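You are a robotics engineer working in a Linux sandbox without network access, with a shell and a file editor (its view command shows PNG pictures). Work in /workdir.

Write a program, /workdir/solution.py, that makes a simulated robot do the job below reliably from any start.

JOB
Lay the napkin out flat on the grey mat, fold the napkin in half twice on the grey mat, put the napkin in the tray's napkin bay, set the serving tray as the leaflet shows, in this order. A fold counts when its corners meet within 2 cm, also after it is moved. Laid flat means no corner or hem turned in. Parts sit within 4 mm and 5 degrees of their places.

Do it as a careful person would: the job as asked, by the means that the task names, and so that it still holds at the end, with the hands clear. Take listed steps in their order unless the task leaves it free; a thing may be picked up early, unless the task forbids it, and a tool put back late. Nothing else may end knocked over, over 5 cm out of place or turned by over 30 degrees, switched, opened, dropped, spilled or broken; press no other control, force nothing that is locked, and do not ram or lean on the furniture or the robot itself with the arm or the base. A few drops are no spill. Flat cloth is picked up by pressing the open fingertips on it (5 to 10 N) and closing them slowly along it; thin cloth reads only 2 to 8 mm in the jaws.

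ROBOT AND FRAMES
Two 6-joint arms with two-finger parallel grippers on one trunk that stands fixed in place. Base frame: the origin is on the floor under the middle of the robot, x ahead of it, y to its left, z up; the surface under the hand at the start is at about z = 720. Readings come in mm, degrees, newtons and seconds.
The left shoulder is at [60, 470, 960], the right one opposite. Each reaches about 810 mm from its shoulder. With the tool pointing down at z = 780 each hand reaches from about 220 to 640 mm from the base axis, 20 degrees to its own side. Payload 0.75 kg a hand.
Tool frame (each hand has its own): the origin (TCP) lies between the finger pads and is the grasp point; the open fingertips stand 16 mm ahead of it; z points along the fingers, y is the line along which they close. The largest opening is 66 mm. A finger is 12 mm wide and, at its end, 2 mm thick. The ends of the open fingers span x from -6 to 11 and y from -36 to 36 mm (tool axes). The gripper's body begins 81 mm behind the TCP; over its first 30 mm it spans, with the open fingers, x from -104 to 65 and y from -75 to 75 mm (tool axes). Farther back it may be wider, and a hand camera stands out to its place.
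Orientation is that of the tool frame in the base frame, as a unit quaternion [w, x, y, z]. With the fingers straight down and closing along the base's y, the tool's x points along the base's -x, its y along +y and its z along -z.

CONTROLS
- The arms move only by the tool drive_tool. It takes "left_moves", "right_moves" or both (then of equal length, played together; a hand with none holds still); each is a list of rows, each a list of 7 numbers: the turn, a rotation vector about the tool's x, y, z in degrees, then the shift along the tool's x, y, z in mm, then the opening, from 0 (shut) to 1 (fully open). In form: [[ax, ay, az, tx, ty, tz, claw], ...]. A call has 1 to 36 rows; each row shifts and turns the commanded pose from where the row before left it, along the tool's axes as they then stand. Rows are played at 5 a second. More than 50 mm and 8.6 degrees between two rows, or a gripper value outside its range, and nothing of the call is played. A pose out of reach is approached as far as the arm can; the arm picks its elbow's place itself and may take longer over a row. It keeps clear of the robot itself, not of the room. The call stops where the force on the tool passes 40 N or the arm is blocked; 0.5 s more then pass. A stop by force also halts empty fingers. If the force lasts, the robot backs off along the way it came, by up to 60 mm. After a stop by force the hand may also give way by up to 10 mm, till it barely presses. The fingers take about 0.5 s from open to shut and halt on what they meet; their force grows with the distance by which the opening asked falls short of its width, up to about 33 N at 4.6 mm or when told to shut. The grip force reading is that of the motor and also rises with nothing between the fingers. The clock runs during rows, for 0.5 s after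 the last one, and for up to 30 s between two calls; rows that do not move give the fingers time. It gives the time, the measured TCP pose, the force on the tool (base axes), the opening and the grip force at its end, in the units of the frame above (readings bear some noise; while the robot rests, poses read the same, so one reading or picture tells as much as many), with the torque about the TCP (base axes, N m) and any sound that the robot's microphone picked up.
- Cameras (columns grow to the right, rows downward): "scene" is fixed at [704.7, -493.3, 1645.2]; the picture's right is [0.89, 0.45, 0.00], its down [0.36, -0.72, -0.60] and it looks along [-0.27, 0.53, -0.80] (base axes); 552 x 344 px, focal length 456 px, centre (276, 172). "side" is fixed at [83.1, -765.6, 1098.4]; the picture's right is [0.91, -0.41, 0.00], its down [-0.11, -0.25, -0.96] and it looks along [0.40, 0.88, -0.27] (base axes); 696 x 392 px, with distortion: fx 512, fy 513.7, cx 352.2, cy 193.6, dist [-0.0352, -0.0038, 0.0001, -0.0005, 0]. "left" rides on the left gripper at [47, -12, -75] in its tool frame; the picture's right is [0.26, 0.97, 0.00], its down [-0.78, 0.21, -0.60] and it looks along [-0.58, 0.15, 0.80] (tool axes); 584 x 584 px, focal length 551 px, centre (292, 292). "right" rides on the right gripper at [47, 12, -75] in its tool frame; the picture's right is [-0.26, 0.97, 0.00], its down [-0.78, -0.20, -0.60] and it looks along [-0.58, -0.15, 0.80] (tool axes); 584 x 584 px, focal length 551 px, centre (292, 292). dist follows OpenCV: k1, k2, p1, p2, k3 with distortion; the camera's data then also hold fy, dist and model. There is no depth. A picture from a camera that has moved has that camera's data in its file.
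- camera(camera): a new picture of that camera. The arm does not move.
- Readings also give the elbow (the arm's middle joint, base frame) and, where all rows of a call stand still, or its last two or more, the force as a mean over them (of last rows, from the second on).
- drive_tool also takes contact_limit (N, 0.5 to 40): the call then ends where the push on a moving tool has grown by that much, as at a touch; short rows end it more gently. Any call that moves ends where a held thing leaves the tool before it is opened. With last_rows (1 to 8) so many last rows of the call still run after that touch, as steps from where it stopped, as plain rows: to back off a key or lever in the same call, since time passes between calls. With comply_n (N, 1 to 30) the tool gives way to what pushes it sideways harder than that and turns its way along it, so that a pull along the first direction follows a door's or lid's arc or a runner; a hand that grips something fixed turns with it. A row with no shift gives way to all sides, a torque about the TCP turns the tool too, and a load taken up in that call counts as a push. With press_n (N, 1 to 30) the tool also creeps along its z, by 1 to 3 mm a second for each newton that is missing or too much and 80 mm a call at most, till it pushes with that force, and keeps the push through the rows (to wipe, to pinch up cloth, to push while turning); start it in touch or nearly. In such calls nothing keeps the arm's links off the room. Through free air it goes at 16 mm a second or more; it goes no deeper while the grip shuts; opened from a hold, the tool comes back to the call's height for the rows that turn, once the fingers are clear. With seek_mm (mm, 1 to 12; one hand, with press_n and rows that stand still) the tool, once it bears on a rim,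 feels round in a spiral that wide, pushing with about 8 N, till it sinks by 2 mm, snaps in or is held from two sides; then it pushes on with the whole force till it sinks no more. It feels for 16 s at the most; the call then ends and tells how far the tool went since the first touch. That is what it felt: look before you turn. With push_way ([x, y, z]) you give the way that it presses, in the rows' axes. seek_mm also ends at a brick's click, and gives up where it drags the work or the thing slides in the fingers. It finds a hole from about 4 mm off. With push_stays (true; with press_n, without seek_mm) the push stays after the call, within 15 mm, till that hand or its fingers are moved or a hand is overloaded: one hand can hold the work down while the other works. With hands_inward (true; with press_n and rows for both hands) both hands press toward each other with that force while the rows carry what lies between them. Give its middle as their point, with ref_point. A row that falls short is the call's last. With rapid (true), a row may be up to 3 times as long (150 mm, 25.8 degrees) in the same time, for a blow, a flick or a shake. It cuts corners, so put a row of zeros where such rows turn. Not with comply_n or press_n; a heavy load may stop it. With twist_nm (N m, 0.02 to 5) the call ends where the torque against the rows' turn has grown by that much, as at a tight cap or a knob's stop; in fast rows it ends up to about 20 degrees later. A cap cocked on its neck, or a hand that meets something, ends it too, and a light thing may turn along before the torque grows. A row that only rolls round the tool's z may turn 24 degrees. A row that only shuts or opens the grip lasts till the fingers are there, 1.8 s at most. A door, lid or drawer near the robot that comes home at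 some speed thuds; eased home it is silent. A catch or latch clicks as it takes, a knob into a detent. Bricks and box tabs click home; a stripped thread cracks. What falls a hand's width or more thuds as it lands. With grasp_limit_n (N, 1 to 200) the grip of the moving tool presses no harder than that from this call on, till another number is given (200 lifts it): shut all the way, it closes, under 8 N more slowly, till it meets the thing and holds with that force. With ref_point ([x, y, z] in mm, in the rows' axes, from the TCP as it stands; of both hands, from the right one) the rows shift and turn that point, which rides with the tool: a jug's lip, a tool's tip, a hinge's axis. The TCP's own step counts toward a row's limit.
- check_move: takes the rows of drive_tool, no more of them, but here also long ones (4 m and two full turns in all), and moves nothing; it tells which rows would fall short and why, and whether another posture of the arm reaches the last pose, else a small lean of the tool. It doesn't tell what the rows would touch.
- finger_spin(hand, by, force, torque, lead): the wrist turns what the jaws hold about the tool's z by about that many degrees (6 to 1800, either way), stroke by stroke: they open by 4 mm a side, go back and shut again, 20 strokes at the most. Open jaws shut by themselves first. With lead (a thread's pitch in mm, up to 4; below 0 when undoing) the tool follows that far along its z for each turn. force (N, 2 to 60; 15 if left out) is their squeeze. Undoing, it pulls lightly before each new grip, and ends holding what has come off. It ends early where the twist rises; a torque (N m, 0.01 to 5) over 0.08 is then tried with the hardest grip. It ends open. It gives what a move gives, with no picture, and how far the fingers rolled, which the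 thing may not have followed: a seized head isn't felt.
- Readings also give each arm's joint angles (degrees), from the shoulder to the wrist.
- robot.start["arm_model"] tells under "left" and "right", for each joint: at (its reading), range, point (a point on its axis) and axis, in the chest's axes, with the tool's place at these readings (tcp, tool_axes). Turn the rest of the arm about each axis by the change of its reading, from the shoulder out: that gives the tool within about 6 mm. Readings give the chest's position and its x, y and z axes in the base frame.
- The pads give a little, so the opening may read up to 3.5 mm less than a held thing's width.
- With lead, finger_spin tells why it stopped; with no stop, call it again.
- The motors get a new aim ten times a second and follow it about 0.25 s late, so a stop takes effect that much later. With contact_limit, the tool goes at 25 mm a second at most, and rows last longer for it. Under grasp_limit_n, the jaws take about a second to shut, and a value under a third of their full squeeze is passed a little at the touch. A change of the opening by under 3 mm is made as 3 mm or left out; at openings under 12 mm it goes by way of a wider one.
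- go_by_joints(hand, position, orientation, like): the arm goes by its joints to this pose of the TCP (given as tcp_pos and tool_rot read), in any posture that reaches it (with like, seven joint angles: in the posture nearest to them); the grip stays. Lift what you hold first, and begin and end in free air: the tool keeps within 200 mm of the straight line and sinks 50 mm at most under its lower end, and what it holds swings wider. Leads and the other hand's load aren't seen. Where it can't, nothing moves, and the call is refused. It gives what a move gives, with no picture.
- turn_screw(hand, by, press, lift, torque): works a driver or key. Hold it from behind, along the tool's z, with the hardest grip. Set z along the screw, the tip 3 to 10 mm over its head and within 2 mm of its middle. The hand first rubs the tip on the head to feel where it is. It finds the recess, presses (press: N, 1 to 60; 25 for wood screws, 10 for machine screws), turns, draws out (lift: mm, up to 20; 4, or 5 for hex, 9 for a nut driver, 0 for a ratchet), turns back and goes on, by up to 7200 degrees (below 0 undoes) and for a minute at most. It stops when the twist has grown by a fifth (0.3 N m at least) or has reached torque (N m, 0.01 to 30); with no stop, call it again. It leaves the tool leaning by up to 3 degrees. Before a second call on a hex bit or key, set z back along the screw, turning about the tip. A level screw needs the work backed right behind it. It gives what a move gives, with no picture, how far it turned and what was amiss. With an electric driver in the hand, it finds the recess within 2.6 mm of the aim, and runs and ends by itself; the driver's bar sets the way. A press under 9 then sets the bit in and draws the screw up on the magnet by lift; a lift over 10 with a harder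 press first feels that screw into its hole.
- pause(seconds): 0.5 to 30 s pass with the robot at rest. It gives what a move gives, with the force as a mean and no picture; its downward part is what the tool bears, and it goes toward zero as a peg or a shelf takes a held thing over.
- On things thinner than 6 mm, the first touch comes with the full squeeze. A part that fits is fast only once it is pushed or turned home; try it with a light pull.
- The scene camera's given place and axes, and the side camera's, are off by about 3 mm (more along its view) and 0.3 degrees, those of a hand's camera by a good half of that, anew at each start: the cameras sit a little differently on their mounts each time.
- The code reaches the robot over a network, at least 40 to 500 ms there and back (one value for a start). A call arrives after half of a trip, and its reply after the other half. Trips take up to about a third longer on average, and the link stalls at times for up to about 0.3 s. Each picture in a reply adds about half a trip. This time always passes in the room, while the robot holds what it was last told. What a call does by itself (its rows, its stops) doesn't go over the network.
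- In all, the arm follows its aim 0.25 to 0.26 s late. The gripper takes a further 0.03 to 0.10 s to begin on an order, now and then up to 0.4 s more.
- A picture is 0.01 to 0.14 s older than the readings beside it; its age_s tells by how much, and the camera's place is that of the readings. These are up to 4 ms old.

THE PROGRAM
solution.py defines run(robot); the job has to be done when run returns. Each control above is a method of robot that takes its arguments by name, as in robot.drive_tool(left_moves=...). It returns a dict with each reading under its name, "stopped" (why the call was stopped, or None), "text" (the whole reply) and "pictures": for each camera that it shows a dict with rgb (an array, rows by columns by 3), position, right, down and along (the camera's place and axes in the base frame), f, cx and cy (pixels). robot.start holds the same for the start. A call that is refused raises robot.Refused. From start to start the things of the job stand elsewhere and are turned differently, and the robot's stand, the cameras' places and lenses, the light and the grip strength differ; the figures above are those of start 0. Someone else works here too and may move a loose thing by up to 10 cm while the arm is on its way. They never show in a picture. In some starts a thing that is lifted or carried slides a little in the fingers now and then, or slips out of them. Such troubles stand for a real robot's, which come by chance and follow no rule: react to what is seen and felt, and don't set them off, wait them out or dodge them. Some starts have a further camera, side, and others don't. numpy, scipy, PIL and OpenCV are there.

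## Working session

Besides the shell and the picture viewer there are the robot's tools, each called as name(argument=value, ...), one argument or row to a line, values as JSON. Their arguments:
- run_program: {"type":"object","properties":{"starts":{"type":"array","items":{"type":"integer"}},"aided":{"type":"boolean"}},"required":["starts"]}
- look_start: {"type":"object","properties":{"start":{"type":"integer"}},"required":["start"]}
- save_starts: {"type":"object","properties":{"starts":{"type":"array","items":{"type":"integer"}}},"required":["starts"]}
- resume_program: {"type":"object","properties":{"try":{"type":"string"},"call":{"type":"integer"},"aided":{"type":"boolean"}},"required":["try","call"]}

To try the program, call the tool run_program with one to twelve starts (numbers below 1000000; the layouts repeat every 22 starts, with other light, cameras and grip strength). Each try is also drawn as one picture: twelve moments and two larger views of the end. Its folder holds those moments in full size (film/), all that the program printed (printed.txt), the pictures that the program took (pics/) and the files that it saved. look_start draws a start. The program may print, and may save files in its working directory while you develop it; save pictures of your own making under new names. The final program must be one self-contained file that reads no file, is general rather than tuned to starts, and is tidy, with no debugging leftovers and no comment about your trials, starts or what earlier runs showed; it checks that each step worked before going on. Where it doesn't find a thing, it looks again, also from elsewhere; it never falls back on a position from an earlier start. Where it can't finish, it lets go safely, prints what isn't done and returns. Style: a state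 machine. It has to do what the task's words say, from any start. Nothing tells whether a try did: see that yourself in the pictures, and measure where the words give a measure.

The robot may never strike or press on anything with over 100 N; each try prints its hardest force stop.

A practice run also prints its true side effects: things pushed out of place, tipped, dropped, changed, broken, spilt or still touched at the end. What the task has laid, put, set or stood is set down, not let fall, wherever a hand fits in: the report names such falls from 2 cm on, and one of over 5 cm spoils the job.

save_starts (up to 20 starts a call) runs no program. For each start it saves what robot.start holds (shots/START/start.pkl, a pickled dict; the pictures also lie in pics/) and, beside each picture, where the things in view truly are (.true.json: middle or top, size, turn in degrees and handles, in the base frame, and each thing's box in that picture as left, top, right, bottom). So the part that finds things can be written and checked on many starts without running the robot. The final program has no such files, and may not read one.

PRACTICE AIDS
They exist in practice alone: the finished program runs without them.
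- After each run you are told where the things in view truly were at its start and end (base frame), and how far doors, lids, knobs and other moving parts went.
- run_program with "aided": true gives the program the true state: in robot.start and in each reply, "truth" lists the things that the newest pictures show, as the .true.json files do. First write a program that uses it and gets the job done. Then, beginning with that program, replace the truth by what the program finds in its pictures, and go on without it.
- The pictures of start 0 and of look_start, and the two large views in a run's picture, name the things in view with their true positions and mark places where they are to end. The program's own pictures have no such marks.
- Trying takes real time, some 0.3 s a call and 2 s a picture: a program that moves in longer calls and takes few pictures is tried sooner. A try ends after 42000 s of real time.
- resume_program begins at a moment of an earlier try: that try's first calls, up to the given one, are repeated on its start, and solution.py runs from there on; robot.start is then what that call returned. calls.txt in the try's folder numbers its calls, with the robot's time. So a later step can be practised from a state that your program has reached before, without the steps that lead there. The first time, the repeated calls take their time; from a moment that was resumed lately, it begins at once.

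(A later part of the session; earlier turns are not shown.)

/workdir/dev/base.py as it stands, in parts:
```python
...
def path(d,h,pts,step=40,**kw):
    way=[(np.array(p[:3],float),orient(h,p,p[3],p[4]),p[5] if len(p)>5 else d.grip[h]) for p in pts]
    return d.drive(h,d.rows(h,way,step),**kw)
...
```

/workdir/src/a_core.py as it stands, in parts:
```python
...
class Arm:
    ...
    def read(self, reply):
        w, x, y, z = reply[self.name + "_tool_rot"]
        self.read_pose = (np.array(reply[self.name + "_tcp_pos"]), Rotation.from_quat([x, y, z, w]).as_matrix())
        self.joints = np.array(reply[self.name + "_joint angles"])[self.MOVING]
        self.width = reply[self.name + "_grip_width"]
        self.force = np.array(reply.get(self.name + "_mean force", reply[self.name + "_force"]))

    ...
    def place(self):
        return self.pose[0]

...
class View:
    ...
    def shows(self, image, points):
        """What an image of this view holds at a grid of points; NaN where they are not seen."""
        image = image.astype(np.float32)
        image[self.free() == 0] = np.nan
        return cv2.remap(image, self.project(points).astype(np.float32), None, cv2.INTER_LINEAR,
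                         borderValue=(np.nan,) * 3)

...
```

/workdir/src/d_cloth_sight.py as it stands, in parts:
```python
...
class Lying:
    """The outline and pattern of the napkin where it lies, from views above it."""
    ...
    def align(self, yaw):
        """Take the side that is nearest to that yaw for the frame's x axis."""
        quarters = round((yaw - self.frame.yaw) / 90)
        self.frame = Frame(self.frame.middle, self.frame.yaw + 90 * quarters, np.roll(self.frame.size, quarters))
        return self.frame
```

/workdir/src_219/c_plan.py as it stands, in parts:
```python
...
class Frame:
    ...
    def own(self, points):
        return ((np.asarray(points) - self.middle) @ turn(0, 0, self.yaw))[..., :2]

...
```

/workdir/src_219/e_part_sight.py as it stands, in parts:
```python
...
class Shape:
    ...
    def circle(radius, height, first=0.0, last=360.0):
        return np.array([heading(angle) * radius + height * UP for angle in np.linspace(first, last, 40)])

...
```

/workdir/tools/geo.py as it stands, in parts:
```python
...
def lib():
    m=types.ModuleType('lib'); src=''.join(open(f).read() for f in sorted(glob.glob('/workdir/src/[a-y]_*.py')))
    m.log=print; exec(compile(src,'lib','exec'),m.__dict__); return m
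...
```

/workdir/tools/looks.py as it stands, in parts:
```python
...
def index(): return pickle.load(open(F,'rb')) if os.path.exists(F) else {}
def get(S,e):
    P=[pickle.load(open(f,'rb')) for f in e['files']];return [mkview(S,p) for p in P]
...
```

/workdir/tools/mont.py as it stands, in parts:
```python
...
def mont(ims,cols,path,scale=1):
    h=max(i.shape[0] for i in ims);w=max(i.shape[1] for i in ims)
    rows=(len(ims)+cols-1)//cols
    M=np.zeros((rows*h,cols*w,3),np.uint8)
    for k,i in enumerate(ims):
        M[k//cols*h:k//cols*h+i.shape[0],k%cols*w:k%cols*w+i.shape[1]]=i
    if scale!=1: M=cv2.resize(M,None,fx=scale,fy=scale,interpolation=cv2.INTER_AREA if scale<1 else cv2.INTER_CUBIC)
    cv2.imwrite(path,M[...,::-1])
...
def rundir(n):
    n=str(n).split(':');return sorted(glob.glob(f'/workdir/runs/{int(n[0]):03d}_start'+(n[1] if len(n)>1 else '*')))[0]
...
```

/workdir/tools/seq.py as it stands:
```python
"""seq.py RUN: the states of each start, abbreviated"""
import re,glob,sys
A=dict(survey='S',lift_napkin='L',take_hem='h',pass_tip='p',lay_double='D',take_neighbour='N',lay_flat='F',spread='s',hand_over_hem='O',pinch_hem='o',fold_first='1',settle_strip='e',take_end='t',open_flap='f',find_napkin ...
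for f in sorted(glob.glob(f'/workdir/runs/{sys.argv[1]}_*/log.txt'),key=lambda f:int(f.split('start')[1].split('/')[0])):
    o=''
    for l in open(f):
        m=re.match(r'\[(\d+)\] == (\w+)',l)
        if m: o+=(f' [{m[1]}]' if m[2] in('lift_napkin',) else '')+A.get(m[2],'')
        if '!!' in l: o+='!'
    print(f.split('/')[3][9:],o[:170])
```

run_program(
  starts=[394,392,393,395,179,186,400,404,408,411,396,401],
  aided=true,
)

```text
start 394: the program ran to its end; ended at 1277 s after 760 calls; force stops 0; side effects: table napkin is still touched; picture: runs/220_start394/film.png
truly, at the start (base frame, mm): napkin middle [403.0, -15.0, 747.0], its own corners [[333.0, 98.0, 727.0], [335.0, -74.0, 727.0], [396.0, -23.0, 797.0], [510.0, 64.0, 727.0]], 21% lying open; grey mat top [518.0, 370.0, 720.0], turned -90.0 degrees; tray's napkin bay top [394.0, -6.0, 726.0], turned -100.0 degrees; serving tray middle [433.0, -13.0, 730.0], turned -100.0 degrees; oil cruet middle [426.0, -248.0, 767.0], turned -7.0 degrees; yellow stopper middle [625.0, -301.0, 733.0], turned 105.0 degrees; salt pot middle [519.0, -291.0, 743.0], turned 32.0 degrees; blue lid middle [432.0, -356.0, 732.0], turned 149.0 degrees; oregano pot middle [358.0, -301.0, 743.0], turned -98.0 degrees; green lid middle [347.0, -398.0, 732.0], turned -32.0 degrees; pepper pot middle [303.0, -215.0, 743.0], turned -87.0 degrees; black lid middle [252.0, -329.0, 732.0], turned -84.0 degrees; caper jar middle [443.0, -525.0, 753.0], turned -90.0 degrees; olive oil tin middle [312.0, -525.0, 740.0], turned 0.0 degrees; sea salt box middle [533.0, -520.0, 740.0], turned -86.0 degrees; shipping label middle [593.0, -645.0, 795.0], turned -90.0 degrees
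truly, at the end (base frame, mm): napkin middle [475.0, 206.0, 752.0], its own corners [[390.0, 101.0, 909.0], [350.0, 261.0, 720.0], [641.0, 409.0, 721.0], [354.0, 252.0, 720.0]], 41% lying open; grey mat top [518.0, 370.0, 720.0], turned -90.0 degrees; tray's napkin bay top [394.0, -6.0, 726.0], turned -100.0 degrees; serving tray middle [433.0, -13.0, 730.0], turned -100.0 degrees; oil cruet middle [426.0, -248.0, 767.0], turned -7.0 degrees; yellow stopper middle [625.0, -301.0, 733.0], turned 105.0 degrees; salt pot middle [519.0, -291.0, 743.0], turned 32.0 degrees; blue lid middle [432.0, -356.0, 732.0], turned 149.0 degrees; oregano pot middle [358.0, -301.0, 743.0], turned -98.0 degrees; green lid middle [347.0, -398.0, 732.0], turned -32.0 degrees; pepper pot middle [303.0, -215.0, 743.0], turned -87.0 degrees; black lid middle [252.0, -329.0, 732.0], turned -84.0 degrees; tray leaflet middle [751.0, -47.0, 853.0], turned -91.0 degrees
truly, parts that move: brown carton left bottom flap turns from 90 (shut) to 0 (open) degrees: 0 at the start, 0 to 0 on the way, 0 at the end
lay_double: stopped in row 25 (left hand): the held thing left the tool; the commanded pose is now the measured one
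pass_tip: the napkin is not seen hanging from the hand
pass_tip: the napkin is not seen hanging from the hand
pass_tip: the napkin is not seen hanging from the hand
pass_tip: the napkin is not seen hanging from the hand
pass_tip: the napkin is not seen hanging from the hand
pass_tip: the napkin is not seen hanging from the hand
pass_tip: the napkin is not seen hanging from the hand
pass_tip: the napkin is not seen hanging from the hand
check_bay: the corners have shifted on the way to the bay
^^^^^^^^^
SystemError: out of real time

start 392: the program ran to its end; ended at 879 s after 509 calls; force stops 0; side effects: table napkin is still touched; picture: runs/220_start392/film.png
truly, at the start (base frame, mm): napkin middle [352.0, 164.0, 747.0], its own corners [[247.0, 246.0, 727.0], [307.0, 84.0, 727.0], [348.0, 153.0, 797.0], [425.0, 273.0, 727.0]], 21% lying open; grey mat top [468.0, 520.0, 720.0], turned -90.0 degrees; serving tray middle [379.0, 175.0, 730.0], turned -81.0 degrees; oil cruet middle [503.0, -117.0, 767.0], turned -167.0 degrees; yellow stopper middle [572.0, -83.0, 733.0], turned -58.0 degrees; salt pot middle [423.0, -112.0, 743.0], turned 78.0 degrees; blue lid middle [464.0, -202.0, 732.0], turned -100.0 degrees; oregano pot middle [335.0, -61.0, 743.0], turned 7.0 degrees; green lid middle [235.0, -243.0, 732.0], turned 81.0 degrees; pepper pot middle [320.0, -173.0, 743.0], turned -131.0 degrees; black lid middle [209.0, -98.0, 732.0], turned -131.0 degrees
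truly, at the end (base frame, mm): napkin middle [561.0, 356.0, 765.0], its own corners [[448.0, 182.0, 887.0], [429.0, 425.0, 729.0], [702.0, 512.0, 767.0], [436.0, 396.0, 741.0]], 35% lying open; grey mat top [468.0, 520.0, 720.0], turned -90.0 degrees; serving tray middle [379.0, 175.0, 730.0], turned -81.0 degrees; oil cruet middle [503.0, -117.0, 767.0], turned -167.0 degrees; yellow stopper middle [572.0, -83.0, 733.0], turned -58.0 degrees; salt pot middle [423.0, -112.0, 743.0], turned 78.0 degrees; blue lid middle [464.0, -202.0, 732.0], turned -100.0 degrees; oregano pot middle [335.0, -61.0, 743.0], turned 7.0 degrees; green lid middle [235.0, -243.0, 732.0], turned 81.0 degrees; pepper pot middle [320.0, -173.0, 743.0], turned -131.0 degrees; black lid middle [209.0, -98.0, 732.0], turned -131.0 degrees; tray leaflet middle [704.0, -18.0, 853.0], turned -89.0 degrees; laundry tub middle [703.0, 950.0, 762.0], turned -90.0 degrees; purple t-shirt middle [712.0, 960.0, 759.0], its own corners (two of the hem, then the upper outer ends) [[632.0, 964.0, 726.0], [707.0, 983.0, 725.0], [729.0, 861.0, 725.0], [652.0, 1033.0, 727.0]], the middle of its top edge [804.0, 907.0, 726.0], 17% lying open
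truly, parts that move: brown carton left bottom flap turns from 90 (shut) to 0 (open) degrees: 0 at the start, 0 to 0 on the way, 0 at the end; brown carton left wall turns from 90 (shut) to 0 (open) degrees: 2 at the start, 2 to 2 on the way, 2 at the end; brown carton left top flap turns from 90 (shut) to 0 (open) degrees: 0 at the start, 0 to 0 on the way, 0 at the end
lay_double: the napkin slipped from a hand
check_bay: the corners have shifted on the way to the bay
take_neighbour: two corners were pinched together
^^^^^^^^^
SystemError: out of real time

start 393: the program ran to its end; ended at 1044 s after 555 calls; force stops 0; side effects: table napkin is still touched; picture: runs/220_start393/film.png
truly, at the start (base frame, mm): napkin middle [420.0, 146.0, 747.0], its own corners [[342.0, 254.0, 727.0], [356.0, 82.0, 727.0], [413.0, 136.0, 797.0], [521.0, 231.0, 727.0]], 21% lying open; grey mat top [568.0, 520.0, 720.0], turned -90.0 degrees; serving tray middle [450.0, 149.0, 730.0], turned -97.0 degrees; oil cruet middle [643.0, -55.0, 767.0], turned 118.0 degrees; yellow stopper middle [480.0, -200.0, 733.0], turned 96.0 degrees; salt pot middle [551.0, -117.0, 743.0], turned -176.0 degrees; blue lid middle [619.0, -153.0, 732.0], turned 159.0 degrees; oregano pot middle [432.0, -135.0, 743.0], turned -17.0 degrees; green lid middle [403.0, -212.0, 732.0], turned -81.0 degrees; pepper pot middle [362.0, -96.0, 743.0], turned -104.0 degrees; black lid middle [310.0, -164.0, 732.0], turned 85.0 degrees; olive oil tin middle [362.0, -375.0, 740.0], turned 0.0 degrees
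truly, at the end (base frame, mm): napkin middle [445.0, 308.0, 727.0], its own corners [[446.0, 105.0, 727.0], [453.0, 107.0, 727.0], [599.0, 446.0, 724.0], [595.0, 435.0, 721.0]], 50% lying open; grey mat top [568.0, 520.0, 720.0], turned -90.0 degrees; tray's napkin bay top [410.0, 154.0, 726.0], turned -96.0 degrees; serving tray middle [450.0, 149.0, 730.0], turned -96.0 degrees; oil cruet middle [643.0, -55.0, 767.0], turned 118.0 degrees; yellow stopper middle [480.0, -200.0, 733.0], turned 96.0 degrees; salt pot middle [551.0, -117.0, 743.0], turned -176.0 degrees; blue lid middle [619.0, -153.0, 732.0], turned 159.0 degrees; oregano pot middle [432.0, -135.0, 743.0], turned -17.0 degrees; green lid middle [403.0, -212.0, 732.0], turned -81.0 degrees; pepper pot middle [362.0, -96.0, 743.0], turned -104.0 degrees; black lid middle [310.0, -164.0, 732.0], turned 85.0 degrees; olive oil tin middle [362.0, -375.0, 740.0], turned 0.0 degrees; caper jar middle [493.0, -375.0, 753.0], turned -90.0 degrees; brown carton left bottom flap middle [335.0, -540.0, 728.0], turned to 0.0 degrees (shut 90.0, open 0.0); brown carton left wall middle [418.0, -540.0, 728.0], turned to 2.0 degrees (shut 90.0, open 0.0)
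truly, parts that move: brown carton left bottom flap turns from 90 (shut) to 0 (open) degrees: 0 at the start, 0 to 0 on the way, 0 at the end; brown carton left wall turns from 90 (shut) to 0 (open) degrees: 2 at the start, 2 to 2 on the way, 2 at the end; brown carton left top flap turns from 90 (shut) to 0 (open) degrees: 0 at the start, 0 to 0 on the way, 0 at the end; brown carton front bottom flap turns from 90 (shut) to 0 (open) degrees: 0 at the start, 0 to 0 on the way, 0 at the end
check_bay: the corners have shifted on the way to the bay
^^^^^^^^^
SystemError: out of real time

start 395: the program ran to its end; ended at 1129 s after 718 calls; force stops 0; side effects: none; picture: runs/220_start395/film.png
truly, at the start (base frame, mm): napkin middle [411.0, 82.0, 747.0], its own corners [[316.0, 176.0, 727.0], [357.0, 8.0, 727.0], [405.0, 71.0, 797.0], [496.0, 182.0, 727.0]], 21% lying open; grey mat top [568.0, 420.0, 720.0], turned -90.0 degrees; serving tray middle [439.0, 90.0, 730.0], turned -87.0 degrees; oil cruet middle [624.0, -165.0, 767.0], turned -102.0 degrees; yellow stopper middle [579.0, -228.0, 733.0], turned 127.0 degrees; salt pot middle [520.0, -147.0, 743.0], turned -159.0 degrees; blue lid middle [642.0, -306.0, 732.0], turned 81.0 degrees; oregano pot middle [516.0, -268.0, 743.0], turned -64.0 degrees; green lid middle [440.0, -265.0, 732.0], turned -95.0 degrees; pepper pot middle [308.0, -151.0, 743.0], turned -56.0 degrees; black lid middle [314.0, -263.0, 732.0], turned -53.0 degrees; olive oil tin middle [362.0, -475.0, 740.0], turned 0.0 degrees
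truly, at the end (base frame, mm): napkin middle [502.0, 515.0, 721.0], its own corners [[290.0, 358.0, 722.0], [651.0, 306.0, 721.0], [715.0, 668.0, 721.0], [346.0, 723.0, 721.0]], 98% lying open; grey mat top [568.0, 420.0, 720.0], turned -90.0 degrees; tray's napkin bay top [399.0, 88.0, 726.0], turned -87.0 degrees; serving tray middle [439.0, 90.0, 730.0], turned -87.0 degrees; oil cruet middle [624.0, -165.0, 767.0], turned -102.0 degrees; yellow stopper middle [579.0, -228.0, 733.0], turned 127.0 degrees; salt pot middle [520.0, -147.0, 743.0], turned -159.0 degrees; blue lid middle [642.0, -306.0, 732.0], turned 81.0 degrees; oregano pot middle [516.0, -268.0, 743.0], turned -64.0 degrees; green lid middle [440.0, -265.0, 732.0], turned -95.0 degrees; pepper pot middle [308.0, -151.0, 743.0], turned -56.0 degrees; black lid middle [314.0, -263.0, 732.0], turned -53.0 degrees; olive oil tin middle [362.0, -475.0, 740.0], turned 0.0 degrees; caper jar middle [493.0, -475.0, 753.0], turned -90.0 degrees
truly, parts that move: brown carton left wall turns from 90 (shut) to 0 (open) degrees: 2 at the start, 2 to 2 on the way, 2 at the end
check_bay: the corners have shifted on the way to the bay
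^^^^^^^^^
SystemError: out of real time

start 179: the program ran to its end; ended at 1098 s after 687 calls; force stops 0; side effects: table napkin is still touched; picture: runs/220_start179/film.png
truly, at the start (base frame, mm): napkin middle [459.0, -84.0, 747.0], its own corners [[380.0, 24.0, 727.0], [396.0, -148.0, 727.0], [452.0, -93.0, 797.0], [559.0, 3.0, 727.0]], 21% lying open; grey mat top [568.0, 320.0, 720.0], turned -90.0 degrees; tray's napkin bay top [449.0, -75.0, 726.0], turned -96.0 degrees; serving tray middle [489.0, -79.0, 730.0], turned -96.0 degrees; oil cruet middle [654.0, -321.0, 767.0], turned 137.0 degrees; yellow stopper middle [579.0, -371.0, 733.0], turned 22.0 degrees; salt pot middle [600.0, -454.0, 743.0], turned -26.0 degrees; blue lid middle [311.0, -444.0, 732.0], turned -86.0 degrees; oregano pot middle [477.0, -413.0, 743.0], turned -38.0 degrees; green lid middle [394.0, -305.0, 732.0], turned 136.0 degrees; pepper pot middle [315.0, -332.0, 743.0], turned -85.0 degrees; black lid middle [547.0, -305.0, 732.0], turned 19.0 degrees; olive oil tin middle [362.0, -575.0, 740.0], turned 0.0 degrees; caper jar middle [493.0, -575.0, 753.0], turned -90.0 degrees; sea salt box middle [583.0, -570.0, 740.0], turned -86.0 degrees
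truly, at the end (base frame, mm): napkin middle [474.0, 244.0, 752.0], its own corners [[641.0, 442.0, 721.0], [349.0, 320.0, 731.0], [389.0, 90.0, 895.0], [345.0, 269.0, 731.0]], 41% lying open; grey mat top [568.0, 320.0, 720.0], turned -90.0 degrees; tray's napkin bay top [449.0, -75.0, 726.0], turned -96.0 degrees; serving tray middle [489.0, -79.0, 730.0], turned -96.0 degrees; oil cruet middle [654.0, -321.0, 767.0], turned 137.0 degrees; yellow stopper middle [579.0, -371.0, 733.0], turned 22.0 degrees; salt pot middle [600.0, -454.0, 743.0], turned -26.0 degrees; blue lid middle [311.0, -444.0, 732.0], turned -86.0 degrees; oregano pot middle [477.0, -413.0, 743.0], turned -38.0 degrees; green lid middle [394.0, -305.0, 732.0], turned 136.0 degrees; pepper pot middle [315.0, -332.0, 743.0], turned -85.0 degrees; black lid middle [547.0, -305.0, 732.0], turned 19.0 degrees; folded t-shirt middle [471.0, 749.0, 751.0], turned -89.0 degrees; folded t-shirt middle [468.0, 752.0, 730.0], turned -91.0 degrees
truly, parts that move: brown carton left bottom flap turns from 90 (shut) to 0 (open) degrees: 0 at the start, 0 to 0 on the way, 0 at the end; brown carton left wall turns from 90 (shut) to 0 (open) degrees: 2 at the start, 2 to 2 on the way, 2 at the end
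open_flap: the fingers did not get hold of the cloth
check_square: an arm did not get where it was sent
check_square: the corners of the second fold do not meet
^^^^^^^^^
SystemError: out of real time

start 186: the program ran to its end; ended at 998 s after 606 calls; force stops 0; side effects: table napkin is still touched; picture: runs/220_start186/film.png
truly, at the start (base frame, mm): napkin middle [393.0, 200.0, 747.0], its own corners [[318.0, 310.0, 727.0], [327.0, 138.0, 727.0], [386.0, 191.0, 797.0], [496.0, 282.0, 727.0]], 21% lying open; grey mat top [518.0, 570.0, 720.0], turned -90.0 degrees; tray's napkin bay top [384.0, 209.0, 726.0], turned -98.0 degrees; serving tray middle [423.0, 203.0, 730.0], turned -98.0 degrees; oil cruet middle [350.0, -143.0, 767.0], turned 151.0 degrees; yellow stopper middle [411.0, -47.0, 733.0], turned -2.0 degrees; salt pot middle [269.0, -73.0, 743.0], turned 100.0 degrees; blue lid middle [573.0, -166.0, 732.0], turned -26.0 degrees; oregano pot middle [427.0, -177.0, 743.0], turned 14.0 degrees; green lid middle [478.0, -9.0, 732.0], turned 55.0 degrees; pepper pot middle [255.0, -151.0, 743.0], turned -120.0 degrees; black lid middle [566.0, -64.0, 732.0], turned -8.0 degrees; olive oil tin middle [312.0, -325.0, 740.0], turned 0.0 degrees; caper jar middle [443.0, -325.0, 753.0], turned -90.0 degrees; sea salt box middle [533.0, -320.0, 740.0], turned -86.0 degrees
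truly, at the end (base frame, mm): napkin middle [347.0, -60.0, 1180.0], its own corners [[403.0, -36.0, 1082.0], [328.0, -132.0, 944.0], [303.0, -17.0, 1107.0], [330.0, -22.0, 1404.0]], 14% lying open; grey mat top [518.0, 570.0, 720.0], turned -90.0 degrees; tray's napkin bay top [384.0, 209.0, 726.0], turned -98.0 degrees; serving tray middle [423.0, 203.0, 730.0], turned -98.0 degrees; oil cruet middle [350.0, -143.0, 767.0], turned 151.0 degrees; yellow stopper middle [411.0, -47.0, 733.0], turned -2.0 degrees; salt pot middle [269.0, -73.0, 743.0], turned 100.0 degrees; blue lid middle [573.0, -166.0, 732.0], turned -26.0 degrees; oregano pot middle [427.0, -177.0, 743.0], turned 14.0 degrees; green lid middle [478.0, -9.0, 732.0], turned 55.0 degrees; pepper pot middle [255.0, -151.0, 743.0], turned -120.0 degrees; black lid middle [566.0, -64.0, 732.0], turned -8.0 degrees; olive oil tin middle [312.0, -325.0, 740.0], turned 0.0 degrees; caper jar middle [443.0, -325.0, 753.0], turned -90.0 degrees; brown carton left wall middle [368.0, -490.0, 728.0], turned to 2.0 degrees (shut 90.0, open 0.0); brown carton left top flap middle [450.0, -490.0, 728.0], turned to 0.0 degrees (shut 90.0, open 0.0)
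truly, parts that move: brown carton left wall turns from 90 (shut) to 0 (open) degrees: 2 at the start, 2 to 2 on the way, 2 at the end; brown carton left bottom flap turns from 90 (shut) to 0 (open) degrees: 0 at the start, 0 to 0 on the way, 0 at the end; brown carton left top flap turns from 90 (shut) to 0 (open) degrees: 0 at the start, 0 to 0 on the way, 0 at the end; brown carton front top flap turns from 90 (shut) to 0 (open) degrees: 0 at the start, 0 to 0 on the way, 0 at the end
stow: the fingers did not get hold of the cloth
stow: the fingers did not get hold of the cloth
check_bay: the corners have shifted on the way to the bay
take_neighbour: no neighbouring corner lies bare
^^^^^^^^^
SystemError: out of real time

start 400: the program ran to its end; ended at 1044 s after 561 calls; force stops 0; side effects: table napkin is still touched; picture: runs/220_start400/film.png
truly, at the start (base frame, mm): napkin middle [427.0, -72.0, 747.0], its own corners [[335.0, 25.0, 727.0], [371.0, -144.0, 727.0], [421.0, -82.0, 797.0], [515.0, 26.0, 727.0]], 21% lying open; grey mat top [568.0, 320.0, 720.0], turned -90.0 degrees; tray's napkin bay top [416.0, -65.0, 726.0], turned -89.0 degrees; serving tray middle [456.0, -64.0, 730.0], turned -89.0 degrees; oil cruet middle [547.0, -326.0, 767.0], turned 22.0 degrees; yellow stopper middle [668.0, -422.0, 733.0], turned 81.0 degrees; salt pot middle [651.0, -262.0, 743.0], turned -116.0 degrees; blue lid middle [530.0, -399.0, 732.0], turned -116.0 degrees; oregano pot middle [452.0, -319.0, 743.0], turned -77.0 degrees; green lid middle [449.0, -405.0, 732.0], turned 171.0 degrees; pepper pot middle [307.0, -300.0, 743.0], turned -66.0 degrees; black lid middle [336.0, -386.0, 732.0], turned 149.0 degrees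; olive oil tin middle [362.0, -575.0, 740.0], turned 0.0 degrees; caper jar middle [493.0, -575.0, 753.0], turned -90.0 degrees; sea salt box middle [583.0, -570.0, 740.0], turned -86.0 degrees
truly, at the end (base frame, mm): napkin middle [328.0, 109.0, 1206.0], its own corners [[292.0, 122.0, 974.0], [378.0, 111.0, 1138.0], [314.0, 127.0, 1341.0], [340.0, 153.0, 1093.0]], 10% lying open; grey mat top [568.0, 320.0, 720.0], turned -90.0 degrees; tray's napkin bay top [415.0, -65.0, 726.0], turned -89.0 degrees; serving tray middle [455.0, -65.0, 730.0], turned -89.0 degrees; oil cruet middle [547.0, -326.0, 767.0], turned 22.0 degrees; yellow stopper middle [668.0, -422.0, 733.0], turned 81.0 degrees; salt pot middle [651.0, -262.0, 743.0], turned -116.0 degrees; blue lid middle [530.0, -399.0, 732.0], turned -116.0 degrees; oregano pot middle [452.0, -319.0, 743.0], turned -77.0 degrees; green lid middle [449.0, -405.0, 732.0], turned 171.0 degrees; pepper pot middle [307.0, -300.0, 743.0], turned -66.0 degrees; black lid middle [336.0, -386.0, 732.0], turned 149.0 degrees
truly, parts that move: brown carton left bottom flap turns from 90 (shut) to 0 (open) degrees: 0 at the start, 0 to 0 on the way, 0 at the end; brown carton left wall turns from 90 (shut) to 0 (open) degrees: 2 at the start, 2 to 2 on the way, 2 at the end
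check_bay: the corners have shifted on the way to the bay
lift_napkin: the fingers did not get hold of the cloth
lift_napkin: the left hand cannot stand at [ 355. -109.  727.]
^^^^^^^^^
SystemError: out of real time

start 404: the program ran to its end; ended at 1107 s after 621 calls; force stops 0; side effects: table napkin is still touched; picture: runs/220_start404/film.png
truly, at the start (base frame, mm): napkin middle [412.0, 164.0, 747.0], its own corners [[314.0, 253.0, 727.0], [363.0, 88.0, 727.0], [407.0, 153.0, 797.0], [493.0, 268.0, 727.0]], 21% lying open; grey mat top [518.0, 570.0, 720.0], turned -90.0 degrees; tray's napkin bay top [401.0, 170.0, 726.0], turned -85.0 degrees; serving tray middle [441.0, 173.0, 730.0], turned -85.0 degrees; oil cruet middle [500.0, -188.0, 767.0], turned -46.0 degrees; yellow stopper middle [632.0, -152.0, 733.0], turned -135.0 degrees; salt pot middle [408.0, -65.0, 743.0], turned 65.0 degrees; blue lid middle [351.0, -159.0, 732.0], turned -94.0 degrees; oregano pot middle [621.0, -63.0, 743.0], turned 3.0 degrees; green lid middle [309.0, -61.0, 732.0], turned -52.0 degrees; pepper pot middle [534.0, -86.0, 743.0], turned 80.0 degrees; black lid middle [277.0, -147.0, 732.0], turned -53.0 degrees; olive oil tin middle [312.0, -325.0, 740.0], turned 0.0 degrees; caper jar middle [443.0, -325.0, 753.0], turned -90.0 degrees; sea salt box middle [533.0, -320.0, 740.0], turned -86.0 degrees
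truly, at the end (base frame, mm): napkin middle [493.0, 575.0, 721.0], its own corners [[280.0, 423.0, 721.0], [642.0, 366.0, 721.0], [710.0, 728.0, 721.0], [340.0, 779.0, 721.0]], 98% lying open; grey mat top [518.0, 570.0, 720.0], turned -90.0 degrees; tray's napkin bay top [401.0, 170.0, 726.0], turned -85.0 degrees; serving tray middle [440.0, 173.0, 730.0], turned -85.0 degrees; oil cruet middle [500.0, -188.0, 767.0], turned -46.0 degrees; yellow stopper middle [632.0, -152.0, 733.0], turned -135.0 degrees; salt pot middle [408.0, -65.0, 743.0], turned 65.0 degrees; blue lid middle [351.0, -159.0, 732.0], turned -94.0 degrees; oregano pot middle [621.0, -63.0, 743.0], turned 3.0 degrees; green lid middle [309.0, -61.0, 732.0], turned -52.0 degrees; pepper pot middle [534.0, -86.0, 743.0], turned 80.0 degrees; black lid middle [277.0, -147.0, 732.0], turned -53.0 degrees; olive oil tin middle [312.0, -325.0, 740.0], turned 0.0 degrees; caper jar middle [443.0, -325.0, 753.0], turned -90.0 degrees; brown carton left bottom flap middle [285.0, -490.0, 728.0], turned to 0.0 degrees (shut 90.0, open 0.0); brown carton left wall middle [368.0, -490.0, 728.0], turned to 2.0 degrees (shut 90.0, open 0.0)
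truly, parts that move: brown carton left bottom flap turns from 90 (shut) to 0 (open) degrees: 0 at the start, 0 to 0 on the way, 0 at the end; brown carton left wall turns from 90 (shut) to 0 (open) degrees: 2 at the start, 2 to 2 on the way, 2 at the end; brown carton front bottom flap turns from 90 (shut) to 0 (open) degrees: 0 at the start, 0 to 0 on the way, 0 at the end
spread: the napkin does not lie flat
check_strip: the corners of the first fold do not meet
^^^^^^^^^
SystemError: out of real time

start 408: the program ran to its end; ended at 1085 s after 603 calls; force stops 0; side effects: table napkin is still touched; picture: runs/220_start408/film.png
truly, at the start (base frame, mm): napkin middle [470.0, -55.0, 747.0], its own corners [[391.0, 53.0, 727.0], [407.0, -119.0, 727.0], [463.0, -64.0, 797.0], [570.0, 32.0, 727.0]], 21% lying open; grey mat top [568.0, 320.0, 720.0], turned -90.0 degrees; tray's napkin bay top [460.0, -47.0, 726.0], turned -96.0 degrees; serving tray middle [500.0, -51.0, 730.0], turned -96.0 degrees; oil cruet middle [653.0, -349.0, 767.0], turned -63.0 degrees; yellow stopper middle [638.0, -283.0, 733.0], turned 119.0 degrees; salt pot middle [502.0, -270.0, 743.0], turned -93.0 degrees; blue lid middle [487.0, -378.0, 732.0], turned 43.0 degrees; oregano pot middle [422.0, -300.0, 743.0], turned -60.0 degrees; green lid middle [396.0, -407.0, 732.0], turned -133.0 degrees; pepper pot middle [310.0, -297.0, 743.0], turned 149.0 degrees; black lid middle [301.0, -384.0, 732.0], turned -100.0 degrees
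truly, at the end (base frame, mm): napkin middle [332.0, -115.0, 1292.0], its own corners [[295.0, -158.0, 1437.0], [296.0, -113.0, 1136.0], [299.0, -54.0, 1111.0], [319.0, -133.0, 1438.0]], 7% lying open; grey mat top [568.0, 320.0, 720.0], turned -90.0 degrees; tray's napkin bay top [460.0, -47.0, 726.0], turned -96.0 degrees; serving tray middle [500.0, -51.0, 730.0], turned -96.0 degrees; oil cruet middle [653.0, -349.0, 767.0], turned -63.0 degrees; yellow stopper middle [638.0, -283.0, 733.0], turned 119.0 degrees; salt pot middle [502.0, -270.0, 743.0], turned -93.0 degrees; blue lid middle [487.0, -378.0, 732.0], turned 43.0 degrees; oregano pot middle [422.0, -300.0, 743.0], turned -60.0 degrees; green lid middle [396.0, -407.0, 732.0], turned -133.0 degrees; pepper pot middle [310.0, -297.0, 743.0], turned 149.0 degrees; black lid middle [301.0, -384.0, 732.0], turned -100.0 degrees
truly, parts that move: brown carton left bottom flap turns from 90 (shut) to 0 (open) degrees: 0 at the start, 0 to 0 on the way, 0 at the end
take_neighbour: no neighbouring corner lies bare
take_hem: the fingers missed the hanging napkin
take_end: the fingers did not get hold of the cloth
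check_bay: the corners have shifted on the way to the bay
take_hem: stopped in row 1 (left hand): the held thing left the tool; the commanded pose is now the measured one
^^^^^^^^^
SystemError: out of real time

start 411: the program ran to its end; ended at 1114 s after 587 calls; force stops 0; side effects: table napkin is still touched; picture: runs/220_start411/film.png
truly, at the start (base frame, mm): napkin middle [463.0, 75.0, 747.0], its own corners [[397.0, 191.0, 727.0], [392.0, 18.0, 727.0], [455.0, 67.0, 797.0], [572.0, 149.0, 727.0]], 21% lying open; grey mat top [568.0, 420.0, 720.0], turned -90.0 degrees; serving tray middle [493.0, 75.0, 730.0], turned -103.0 degrees; oil cruet middle [620.0, -204.0, 767.0], turned -150.0 degrees; yellow stopper middle [626.0, -287.0, 733.0], turned -177.0 degrees; salt pot middle [481.0, -202.0, 743.0], turned -73.0 degrees; blue lid middle [538.0, -285.0, 732.0], turned -99.0 degrees; oregano pot middle [548.0, -218.0, 743.0], turned -94.0 degrees; green lid middle [388.0, -306.0, 732.0], turned -72.0 degrees; pepper pot middle [312.0, -167.0, 743.0], turned 160.0 degrees; black lid middle [389.0, -220.0, 732.0], turned -132.0 degrees; olive oil tin middle [362.0, -475.0, 740.0], turned 0.0 degrees; caper jar middle [493.0, -475.0, 753.0], turned -90.0 degrees
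truly, at the end (base frame, mm): napkin middle [461.0, 563.0, 724.0], its own corners [[546.0, 643.0, 727.0], [554.0, 655.0, 731.0], [549.0, 658.0, 721.0], [539.0, 654.0, 721.0]], 26% lying open; grey mat top [568.0, 420.0, 720.0], turned -90.0 degrees; tray's napkin bay top [454.0, 84.0, 726.0], turned -103.0 degrees; serving tray middle [493.0, 75.0, 730.0], turned -103.0 degrees; oil cruet middle [620.0, -204.0, 767.0], turned -150.0 degrees; yellow stopper middle [626.0, -287.0, 733.0], turned -177.0 degrees; salt pot middle [481.0, -202.0, 743.0], turned -73.0 degrees; blue lid middle [538.0, -285.0, 732.0], turned -99.0 degrees; oregano pot middle [548.0, -218.0, 743.0], turned -94.0 degrees; green lid middle [388.0, -306.0, 732.0], turned -72.0 degrees; pepper pot middle [312.0, -167.0, 743.0], turned 160.0 degrees; black lid middle [389.0, -220.0, 732.0], turned -132.0 degrees; olive oil tin middle [362.0, -475.0, 740.0], turned 0.0 degrees; folded t-shirt middle [471.0, 849.0, 751.0], turned -89.0 degrees; folded t-shirt middle [468.0, 852.0, 730.0], turned -91.0 degrees; caper jar middle [493.0, -475.0, 753.0], turned -90.0 degrees
truly, parts that move: brown carton left bottom flap turns from 90 (shut) to 0 (open) degrees: 0 at the start, 0 to 0 on the way, 0 at the end; brown carton left wall turns from 90 (shut) to 0 (open) degrees: 2 at the start, 2 to 2 on the way, 2 at the end; brown carton left top flap turns from 90 (shut) to 0 (open) degrees: 0 at the start, 0 to 0 on the way, 0 at the end
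check_square: the corners of the second fold do not meet
take_end: the fingers did not get hold of the cloth
^^^^^^^^^
SystemError: out of real time

start 396: the program ran to its end; ended at 978 s after 546 calls; force stops 0; side effects: table napkin is still touched; picture: runs/220_start396/film.png
truly, at the start (base frame, mm): napkin middle [333.0, 119.0, 747.0], its own corners [[267.0, 235.0, 727.0], [263.0, 62.0, 727.0], [325.0, 111.0, 797.0], [442.0, 194.0, 727.0]], 21% lying open; grey mat top [468.0, 520.0, 720.0], turned -90.0 degrees; serving tray middle [363.0, 120.0, 730.0], turned -102.0 degrees; oil cruet middle [547.0, -129.0, 767.0], turned -163.0 degrees; yellow stopper middle [545.0, -200.0, 733.0], turned -137.0 degrees; salt pot middle [290.0, -90.0, 743.0], turned 93.0 degrees; blue lid middle [442.0, -227.0, 732.0], turned -61.0 degrees; oregano pot middle [417.0, -126.0, 743.0], turned -5.0 degrees; green lid middle [299.0, -188.0, 732.0], turned -81.0 degrees; pepper pot middle [219.0, -120.0, 743.0], turned 157.0 degrees; black lid middle [228.0, -198.0, 732.0], turned -110.0 degrees
truly, at the end (base frame, mm): napkin middle [346.0, -106.0, 1295.0], its own corners [[292.0, -149.0, 1273.0], [296.0, -144.0, 1298.0], [327.0, -167.0, 1230.0], [309.0, -152.0, 1224.0]], 9% lying open; grey mat top [468.0, 520.0, 720.0], turned -90.0 degrees; tray's napkin bay top [323.0, 128.0, 726.0], turned -102.0 degrees; serving tray middle [362.0, 119.0, 730.0], turned -102.0 degrees; oil cruet middle [547.0, -129.0, 767.0], turned -163.0 degrees; yellow stopper middle [545.0, -200.0, 733.0], turned -137.0 degrees; salt pot middle [290.0, -90.0, 743.0], turned 93.0 degrees; blue lid middle [442.0, -227.0, 732.0], turned -61.0 degrees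; oregano pot middle [417.0, -126.0, 743.0], turned -5.0 degrees; green lid middle [299.0, -188.0, 732.0], turned -81.0 degrees; pepper pot middle [219.0, -120.0, 743.0], turned 157.0 degrees; black lid middle [228.0, -198.0, 732.0], turned -110.0 degrees
truly, parts that move: brown carton left bottom flap turns from 90 (shut) to 0 (open) degrees: 0 at the start, 0 to 0 on the way, 0 at the end; brown carton left wall turns from 90 (shut) to 0 (open) degrees: 2 at the start, 2 to 2 on the way, 2 at the end; brown carton left top flap turns from 90 (shut) to 0 (open) degrees: 0 at the start, 0 to 0 on the way, 0 at the end
take_hem: stopped in row 1 (left hand): the held thing left the tool; the commanded pose is now the measured one
take_neighbour: two corners were pinched together
stow: the fingers did not get hold of the cloth
check_bay: the corners have shifted on the way to the bay
^^^^^^^^^
SystemError: out of real time

start 401: the program ran to its end; ended at 1022 s after 598 calls; force stops 0; side effects: table napkin is still touched; picture: runs/220_start401/film.png
truly, at the start (base frame, mm): napkin middle [413.0, 162.0, 747.0], its own corners [[318.0, 256.0, 727.0], [360.0, 88.0, 727.0], [408.0, 152.0, 797.0], [498.0, 263.0, 727.0]], 21% lying open; grey mat top [568.0, 520.0, 720.0], turned -90.0 degrees; serving tray middle [442.0, 171.0, 730.0], turned -87.0 degrees; oil cruet middle [634.0, -120.0, 767.0], turned 153.0 degrees; yellow stopper middle [432.0, -130.0, 733.0], turned -69.0 degrees; salt pot middle [583.0, -38.0, 743.0], turned 175.0 degrees; blue lid middle [636.0, -201.0, 732.0], turned 127.0 degrees; oregano pot middle [492.0, -119.0, 743.0], turned -176.0 degrees; green lid middle [548.0, -208.0, 732.0], turned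 102.0 degrees; pepper pot middle [337.0, -48.0, 743.0], turned -107.0 degrees; black lid middle [348.0, -145.0, 732.0], turned -71.0 degrees; brown carton back bottom flap middle [331.0, -715.0, 731.0], turned to 0.0 degrees (shut 90.0, open 0.0); brown carton back wall middle [418.0, -715.0, 731.0], turned to 178.0 degrees (shut 90.0, open 0.0); brown carton front bottom flap middle [331.0, -575.0, 722.0], turned to 0.0 degrees (shut 90.0, open 0.0); brown carton left bottom flap middle [335.0, -540.0, 728.0], turned to 0.0 degrees (shut 90.0, open 0.0); brown carton left wall middle [418.0, -540.0, 728.0], turned to 2.0 degrees (shut 90.0, open 0.0)
truly, at the end (base frame, mm): napkin middle [531.0, 351.0, 751.0], its own corners [[460.0, 202.0, 879.0], [376.0, 436.0, 720.0], [701.0, 508.0, 771.0], [401.0, 395.0, 723.0]], 43% lying open; grey mat top [568.0, 520.0, 720.0], turned -90.0 degrees; tray's napkin bay top [401.0, 166.0, 726.0], turned -86.0 degrees; serving tray middle [441.0, 169.0, 730.0], turned -86.0 degrees; oil cruet middle [634.0, -120.0, 767.0], turned 153.0 degrees; yellow stopper middle [432.0, -130.0, 733.0], turned -69.0 degrees; salt pot middle [583.0, -38.0, 743.0], turned 175.0 degrees; blue lid middle [636.0, -201.0, 732.0], turned 127.0 degrees; oregano pot middle [492.0, -119.0, 743.0], turned -176.0 degrees; green lid middle [548.0, -208.0, 732.0], turned 102.0 degrees; pepper pot middle [337.0, -48.0, 743.0], turned -107.0 degrees; black lid middle [348.0, -145.0, 732.0], turned -71.0 degrees; tray leaflet middle [816.0, 20.0, 853.0], turned -90.0 degrees
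truly, parts that move: brown carton back bottom flap turns from 90 (shut) to 0 (open) degrees: 0 at the start, 0 to 0 on the way, 0 at the end; brown carton back wall turns from 90 (shut) to 0 (open) degrees: 178 at the start, 178 to 178 on the way, 178 at the end; brown carton front bottom flap turns from 90 (shut) to 0 (open) degrees: 0 at the start, 0 to 0 on the way, 0 at the end; brown carton left bottom flap turns from 90 (shut) to 0 (open) degrees: 0 at the start, 0 to 0 on the way, 0 at the end; brown carton left wall turns from 90 (shut) to 0 (open) degrees: 2 at the start, 2 to 2 on the way, 2 at the end; brown carton left top flap turns from 90 (shut) to 0 (open) degrees: 0 at the start, 0 to 0 on the way, 0 at the end
take_neighbour: no neighbouring corner lies bare
check_bay: the corners have shifted on the way to the bay
lift_napkin: stopped in row 4 (left hand): the held thing left the tool; the commanded pose is now the measured one
lift_napkin: the fingers did not get hold of the cloth
^^^^^^^^^
SystemError: out of real time
```

```bash
cd /workdir; python3 tools/f3.py 220 | cut -c1-330; python3 tools/seq.py 220 | cut -c1-420
```

```text
220:179 A L(5,4) R(7,4,2) w1.8 l(-62,276) <6,3 7,5 7,-285 g290> flap24,74,-4 w0.0 !!open_flap  <6,3 7,6 11,-285 g291> flap44,100,-4 w1.4 !!check_squa
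220:179 A L(7,3) R(2,10,10) w2.1 l(6,8) <7,3 10,-23 7,-29 g32> flap42,134,3 w1.8 <7,3 10,-24 11,-32 g35> est35 !!check_squa
220:186 A L(1,0) R(0,9,12) w1.9 l(-1,16) <-2,3 6,7 4,-5 g14> flap76,130,5 w1.9 <-1,3 1,4 -3,-7 g13> est19 STOW w0.0 !!stow the f <0,3 1,4 -2,-6 g13> est18 STOW w1.6 !!stow the f <0,3 2,3 6,-13 g18> est22 STOW w2.4 <0,-1 2,-2 14,-30 g33> est32 !!check_bay 
220:392 A L(16,-3) R(-5,9,18) w2.0 l(-9,14) <16,-3 26,0 23,-9 g26> flap64,142,6 w2.0 <15,-3 21,0 16,0 g21> est14 STOW w2.4 <15,-3 21,-1 16,-4 g21> est13 !!check_bay 
220:393 A L(36,-9) R(11,-6,0) w2.2 l(13,14) <34,-6 50,1 37,-12 g50> flap78,118,0 w2.0 <34,-8 34,0 20,-13 g35> est27 STOW w2.5 <34,-6 37,-1 21,-13 g37> est29 !!check_bay 
220:394 A L(1,5) R(5,6,3) w2.2 l(4,7) <0,6 7,9 5,9 g12> flap76,128,4 w10.4 <0,4 6,9 -2,11 g12> est14 STOW w3.0 <0,2 8,3 3,2 g9> <0,2 8,3 3,3 g9> est21 !!check_bay 
220:395 A L(10,2) R(8,9,2) w2.1 l(7,2) <10,4 13,2 8,3 g13> flap52,116,8 w1.8 <10,4 2,1 0,2 g12> est18 STOW w2.4 <10,2 5,0 4,-1 g10> <10,2 5,0 4,-1 g10> est18 !!check_bay 
220:396 A L(26,14) R(2,1,4) w2.2 l(3,10) <25,15 29,15 25,11 g33> flap64,142,6 w1.9 <24,15 28,17 27,12 g33> est11 STOW w0.0 !!stow the f <25,16 28,16 27,12 g32> est10 STOW w2.2 <23,16 30,-7 31,-16 g35> est33 !!check_bay 
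220:400 A L(-8,13) R(6,11,3) w1.8 l(6,8) <-8,14 3,9 -4,8 g16> flap70,126,3 w1.6 <-9,14 2,9 -4,8 g17> est17 STOW w2.8 <-6,13 5,8 1,6 g14> est16 !!check_bay 
220:401 A L(1,-2) R(3,1,4) w2.0 l(1,16) <1,-2 6,-24 9,-30 g33> flap42,126,8 w1.6 <1,-2 -1,-26 5,-32 g33> est26 STOW w2.9 <0,-1 0,-29 8,-34 g35> est38 !!check_bay 
220:408 A L(7,15) R(9,7,-4) w0.0 !!take_end t
220:408 A L(8,14) R(19,8,0) w1.9 l(12,8) <1,11 -3,26 -15,23 g28> flap60,132,6 w1.8 <1,11 -9,23 -21,22 g30> est23 STOW w2.2 <3,6 -4,15 -10,11 g16> <3,7 -4,14 -11,11 g16> est18 !!check_bay 
220:411 A L(29,0) R(4,-2,4) w1.6 l(-48,288) <29,-4 25,-3 27,-297 g298> est239 !!check_squa
220:411 A L(11,4) R(4,5,-3) w1.3 !!take_end t
220:411 A L(11,2) R(5,5,-1) w1.9 l(13,7) <9,4 16,0 7,-13 g20> flap64,136,6 w10.9 <10,4 15,1 7,-12 g18> est23 STOW
179 S [29]LhDNFsmOo1evt2cf!cfc! [311]LhDNFsmOo1evt2cfc! [601]LhphphDN
186 S [29]LhphphDNFsmOo1evt2cfcW!cW!cWB! [454]LhphphphphDN!hph
392 S [29]LhphphD!hDNFsmOo1evt2cfcWB! [376]LhphphDN!hphD
393 S [29]LhDNFsmOo1evevevt2cfcWB! [322]LhphphDNFsmOo1e
394 S [29]LhD!hp!hp!hp!hp!hp!hp!hp!hp!hp! [317]LhDNFsmOo1evt2cfcWBB! [618]LhphphphphDN
395 S [29]LhDNFsmOo1evt2cfcWBB! [447]LhphphDNFs
396 S [29]Lh! [46]LhphphDN!hphDNFsmOo1evt2cfcW!cWB! [489]Lhphp
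400 S [29]LhDNFsmOo1evt2cfcWB! [307]L!? [336]L!? [357]LhphphphphDNFsm! [534]Lhp
401 S [29]LhDN!hphDNFsmOo1evt2cfcWB! [454]L!? [483]L!? [512]LhphphDN
404 S [29]LhDNFs! [260]LhphphDNFsmOo1evev! [513]LhDNFs
408 S [29]LhDN!hph!hDNFsmOo1evevt!evt2cfcWBB! [534]Lh! [551]Lhphp
411 S [29]LhDNFsmOo1evt2c! [303]LhDNFsmOo1evt!evt2cfcW
```

```bash
cd /workdir; for s in 186 392 394 396 179 393; do echo "-- $s"; awk '/== lift_napkin/{p=1} /== pass_tip|== take_neigh/{if(p)exit} p' runs/220_start$s/log.txt | grep -E "pinch \[|hang NAP|STOP|closed|hung" | sed 's/  */ /g; s/open.*//; s/F \[.*//' | cut -c1-150; done; awk '/== pass_tip/{n++} n==1' runs/220_start394/log.txt | cut -c1-170 | head -12; grep -h "grip_width" runs/220_start394/text.txt | sed -n '90,93p;200,201p'; sed -n '/def holds/,+3p' src/a_core.py; cat tools/tag.py | head -3; cat tools/vs.py | head -30
```

```text
-- 186
[38] pinch [337.8 292.3 725.6] tips [-2.4 1.4 -0.1] w 1.9 
[46] hang NAP [[339, 40, 1450], [370, 54, 1146], [286, -24, 1059], [294, 4, 1163]] 
-- 392
[40] pinch [269.7 234.3 728. ] tips [-1. 2.6 -0.1] w 1.6 
[48] hang NAP [[334, 29, 1439], [336, 31, 1140], [417, -26, 1089], [357, -30, 1162]] 
-- 394
[40] pinch [353.9 80.5 727.6] tips [7.9 8.1 0.1] w 2.2 
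[48] hang NAP [[336, 37, 1476], [397, 66, 1139], [268, 17, 990], [311, -5, 1124]] 
[54] closed right [ 316.4 -4.6 1012.4] lean 10.5 side 84.1 yaw 142.5 w 1.5 
[55] STOP drive_tool stopped in row 25 (left hand): the held thing left the tool; the commanded pose is now the measured one
-- 396
[40] pinch [282.3 213.4 727.9] tips [ 2.5 3.5 -0.1] w 2.2 
[42] STOP drive_tool stopped in row 1 (left hand): the held thing left the tool; the commanded pose is now the measured one
[55] pinch [267.6 121.6 728.8] tips [-0.9 -0.5 0. ] w 9.0 
[63] hang NAP [[331, 40, 1413], [318, -9, 1189], [342, -14, 1078], [328, -21, 1265]] 
-- 179
[40] pinch [396.9 5.2 723.9] tips [-3.1 -2.4 -0.2] w 1.6 
[48] hang NAP [[343, 39, 1440], [377, -3, 1144], [342, 34, 993], [343, -33, 1169]] 
[54] closed right [ 338.5 15.1 1017.4] lean 113.0 side -18.1 yaw 51.6 w 1.6 
[57] hung NAP [[394, 565, 1029], [341, 344, 739], [236, 152, 1026], [367, 327, 765]] 
-- 393
[38] pinch [358.9 237.2 725.6] tips [-0.7 2.6 0.2] w 1.8 
[46] hang NAP [[340, 37, 1449], [363, 3, 1146], [347, -2, 982], [338, 48, 1150]] 
[52] closed right [ 358.7 -11.6 1006.7] lean 50.0 side 86.9 yaw 116.7 w 1.8 
[56] hung NAP [[437, 688, 1032], [358, 448, 769], [278, 269, 1031], [368, 461, 758]] 
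[64] == pass_tip t=112.5 real=289
[71]    voxels [np.int64(0)]
[78]    voxels [np.int64(0)]
[85]    voxels [np.int64(0)]
[85] !! pass_tip the napkin is not seen hanging from the hand
[85] == recover t=147.8 real=323
[88] == take_hem t=154.2 real=328
[95]    voxels [np.int64(0)]
right_grip_width: 65.9
left_grip_width: 0.7
right_grip_width: 65.9
left_grip_width: 0.7
right_grip_width: 65.9
left_grip_width: 0.7
    def holds(self):
        return self.opening == 0 and self.width > 0.25

    def azimuth(self, p):
"""tag.py RUN state tag N half cols [centre]: crop of every picture with that tag, round the napkin (or a centre)"""
import sys,re;sys.path.insert(0,'/workdir/tools')
from geo import *
"""vs.py "RUNS" [starts]: the first checked look at each strip"""
import sys;sys.path.insert(0,'/workdir/tools')
from looks import *
import warnings;warnings.simplefilter('ignore')
S=lib();I=index();ims=[]
for k in sorted(I):
    e=I[k]
    if e['state']!='settle_strip' or e['c'] is None or str(k[0]) not in sys.argv[1] or len(sys.argv)>2 and str(k[1]) not in sys.argv[2].split(): continue
    log=open(rundir(f'{k[0]}:{k[1]}')+'/log.txt').read();key=f"[{e['end']}] == check_strip"
    if key not in log or 'check_strip' in log.split(key)[0].split('== fold_first')[-1]: continue
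    V=get(S,e);n=S.Lying(V);f=n.align(0);r=1.2
    X=f.place(np.arange(120,-120,-r)[:,None],np.arange(210,-210,-r),722);im=np.full(X.shape,np.nan)
    for v in V[::-1]: a=v.shows(v.rgb,X);im=np.where(np.isfinite(a),a,im)
    im=np.nan_to_num(im).astype(np.uint8)
    for q in (([120,210]-f.own(e['c']))/r).astype(int): cv2.circle(im,tuple(q[::-1].tolist()),2,(0,255,255),1)
    ims.append(lab(im,f"{k[1]} {k[2]}"))
mont(ims,4,'/workdir/view/m.png')
```

```bash
cd /workdir; cat tools/looks.py | head -30; python3 tools/looks.py 220; cat > tools/vs2.py <<'E'
"""vs2.py "RUNS" [starts]: last checked look at each strip, left part, with relief"""
import sys;sys.path.insert(0,'/workdir/tools')
from looks import *
import warnings;warnings.simplefilter('ignore')
S=lib();I=index();ims=[]
for k in sorted(I):
    e=I[k]
    if e['state']!='settle_strip' or e['c'] is None or str(k[0]) not in sys.argv[1] or len(sys.argv)>2 and str(k[1]) not in sys.argv[2].split(): continue
    log=open(rundir(f'{k[0]}:{k[1]}')+'/log.txt').read();key=f"[{e['end']}] == check_strip"
    if key not in log or 'check_strip' in log.split(key)[0].split('== fold_first')[-1]: continue
    V=get(S,e);n=S.Lying(V);f=n.align(0);r=1.0
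    X=f.place(np.arange(120,-120,-r)[:,None],np.arange(210,-210,-r),722);im=np.full(X.shape,np.nan)
    for v in V[::-1]: a=v.shows(v.rgb,X);im=np.where(np.isfinite(a),a,im)
    im=np.nan_to_num(im).astype(np.uint8)
    for q in (([120,210]-f.own(e['c']))/r).astype(int): cv2.circle(im,tuple(q[::-1].tolist()),3,(0,255,255),1)
    ims.append(lab(im,f"{k[1]} {k[2]}"))
mont(ims,3,'/workdir/view/m.png')
E
python3 tools/vs2.py 220 "392 393 396 411 404 394 408"
```

```text
"""looks.py RUN...: index the looks at strips and squares"""
import sys;sys.path.insert(0,'/workdir/tools')
from geo import *
F='/workdir/looks.pkl'
def index(): return pickle.load(open(F,'rb')) if os.path.exists(F) else {}
def get(S,e):
    P=[pickle.load(open(f,'rb')) for f in e['files']];return [mkview(S,p) for p in P]
if __name__=='__main__':
    I=index()
    for r in sys.argv[1:]:
        for d in sorted(glob.glob(f'/workdir/runs/{r}_start*')):
            last=None
            for f in sorted(glob.glob(d+'/p[0-9]*.pkl')):
                p=pickle.load(open(f,'rb'));n=tr(p,'napkin')
                if p['cam']!='left' or p['tag'] not in('stereo','down') or p['state'] not in('settle_strip','check_strip','check_square','check_bay','stow'):
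                    last=None;continue
                if last and last['state']==p['state'] and last['tag']==p['tag'] and p['calls']-last['end']<=2: last['files'].append(f);last['end']=p['calls']
                else: last=I[(int(r),int(d.split('start')[1]),p['calls'])]=dict(state=p['state'],tag=p['tag'],files=[f],end=p['calls'],c=None)
                if n: last['c']=np.array(n['own_corners'],float);last['n']=n
    pickle.dump(I,open(F,'wb'))
    from collections import Counter
    print(Counter((k[0],e['state'],e['tag']) for k,e in I.items() if str(k[0]) in sys.argv))
Counter({(220, 'settle_strip', 'down'): 37, (220, 'check_square', 'stereo'): 28, (220, 'check_bay', 'stereo'): 12})
```

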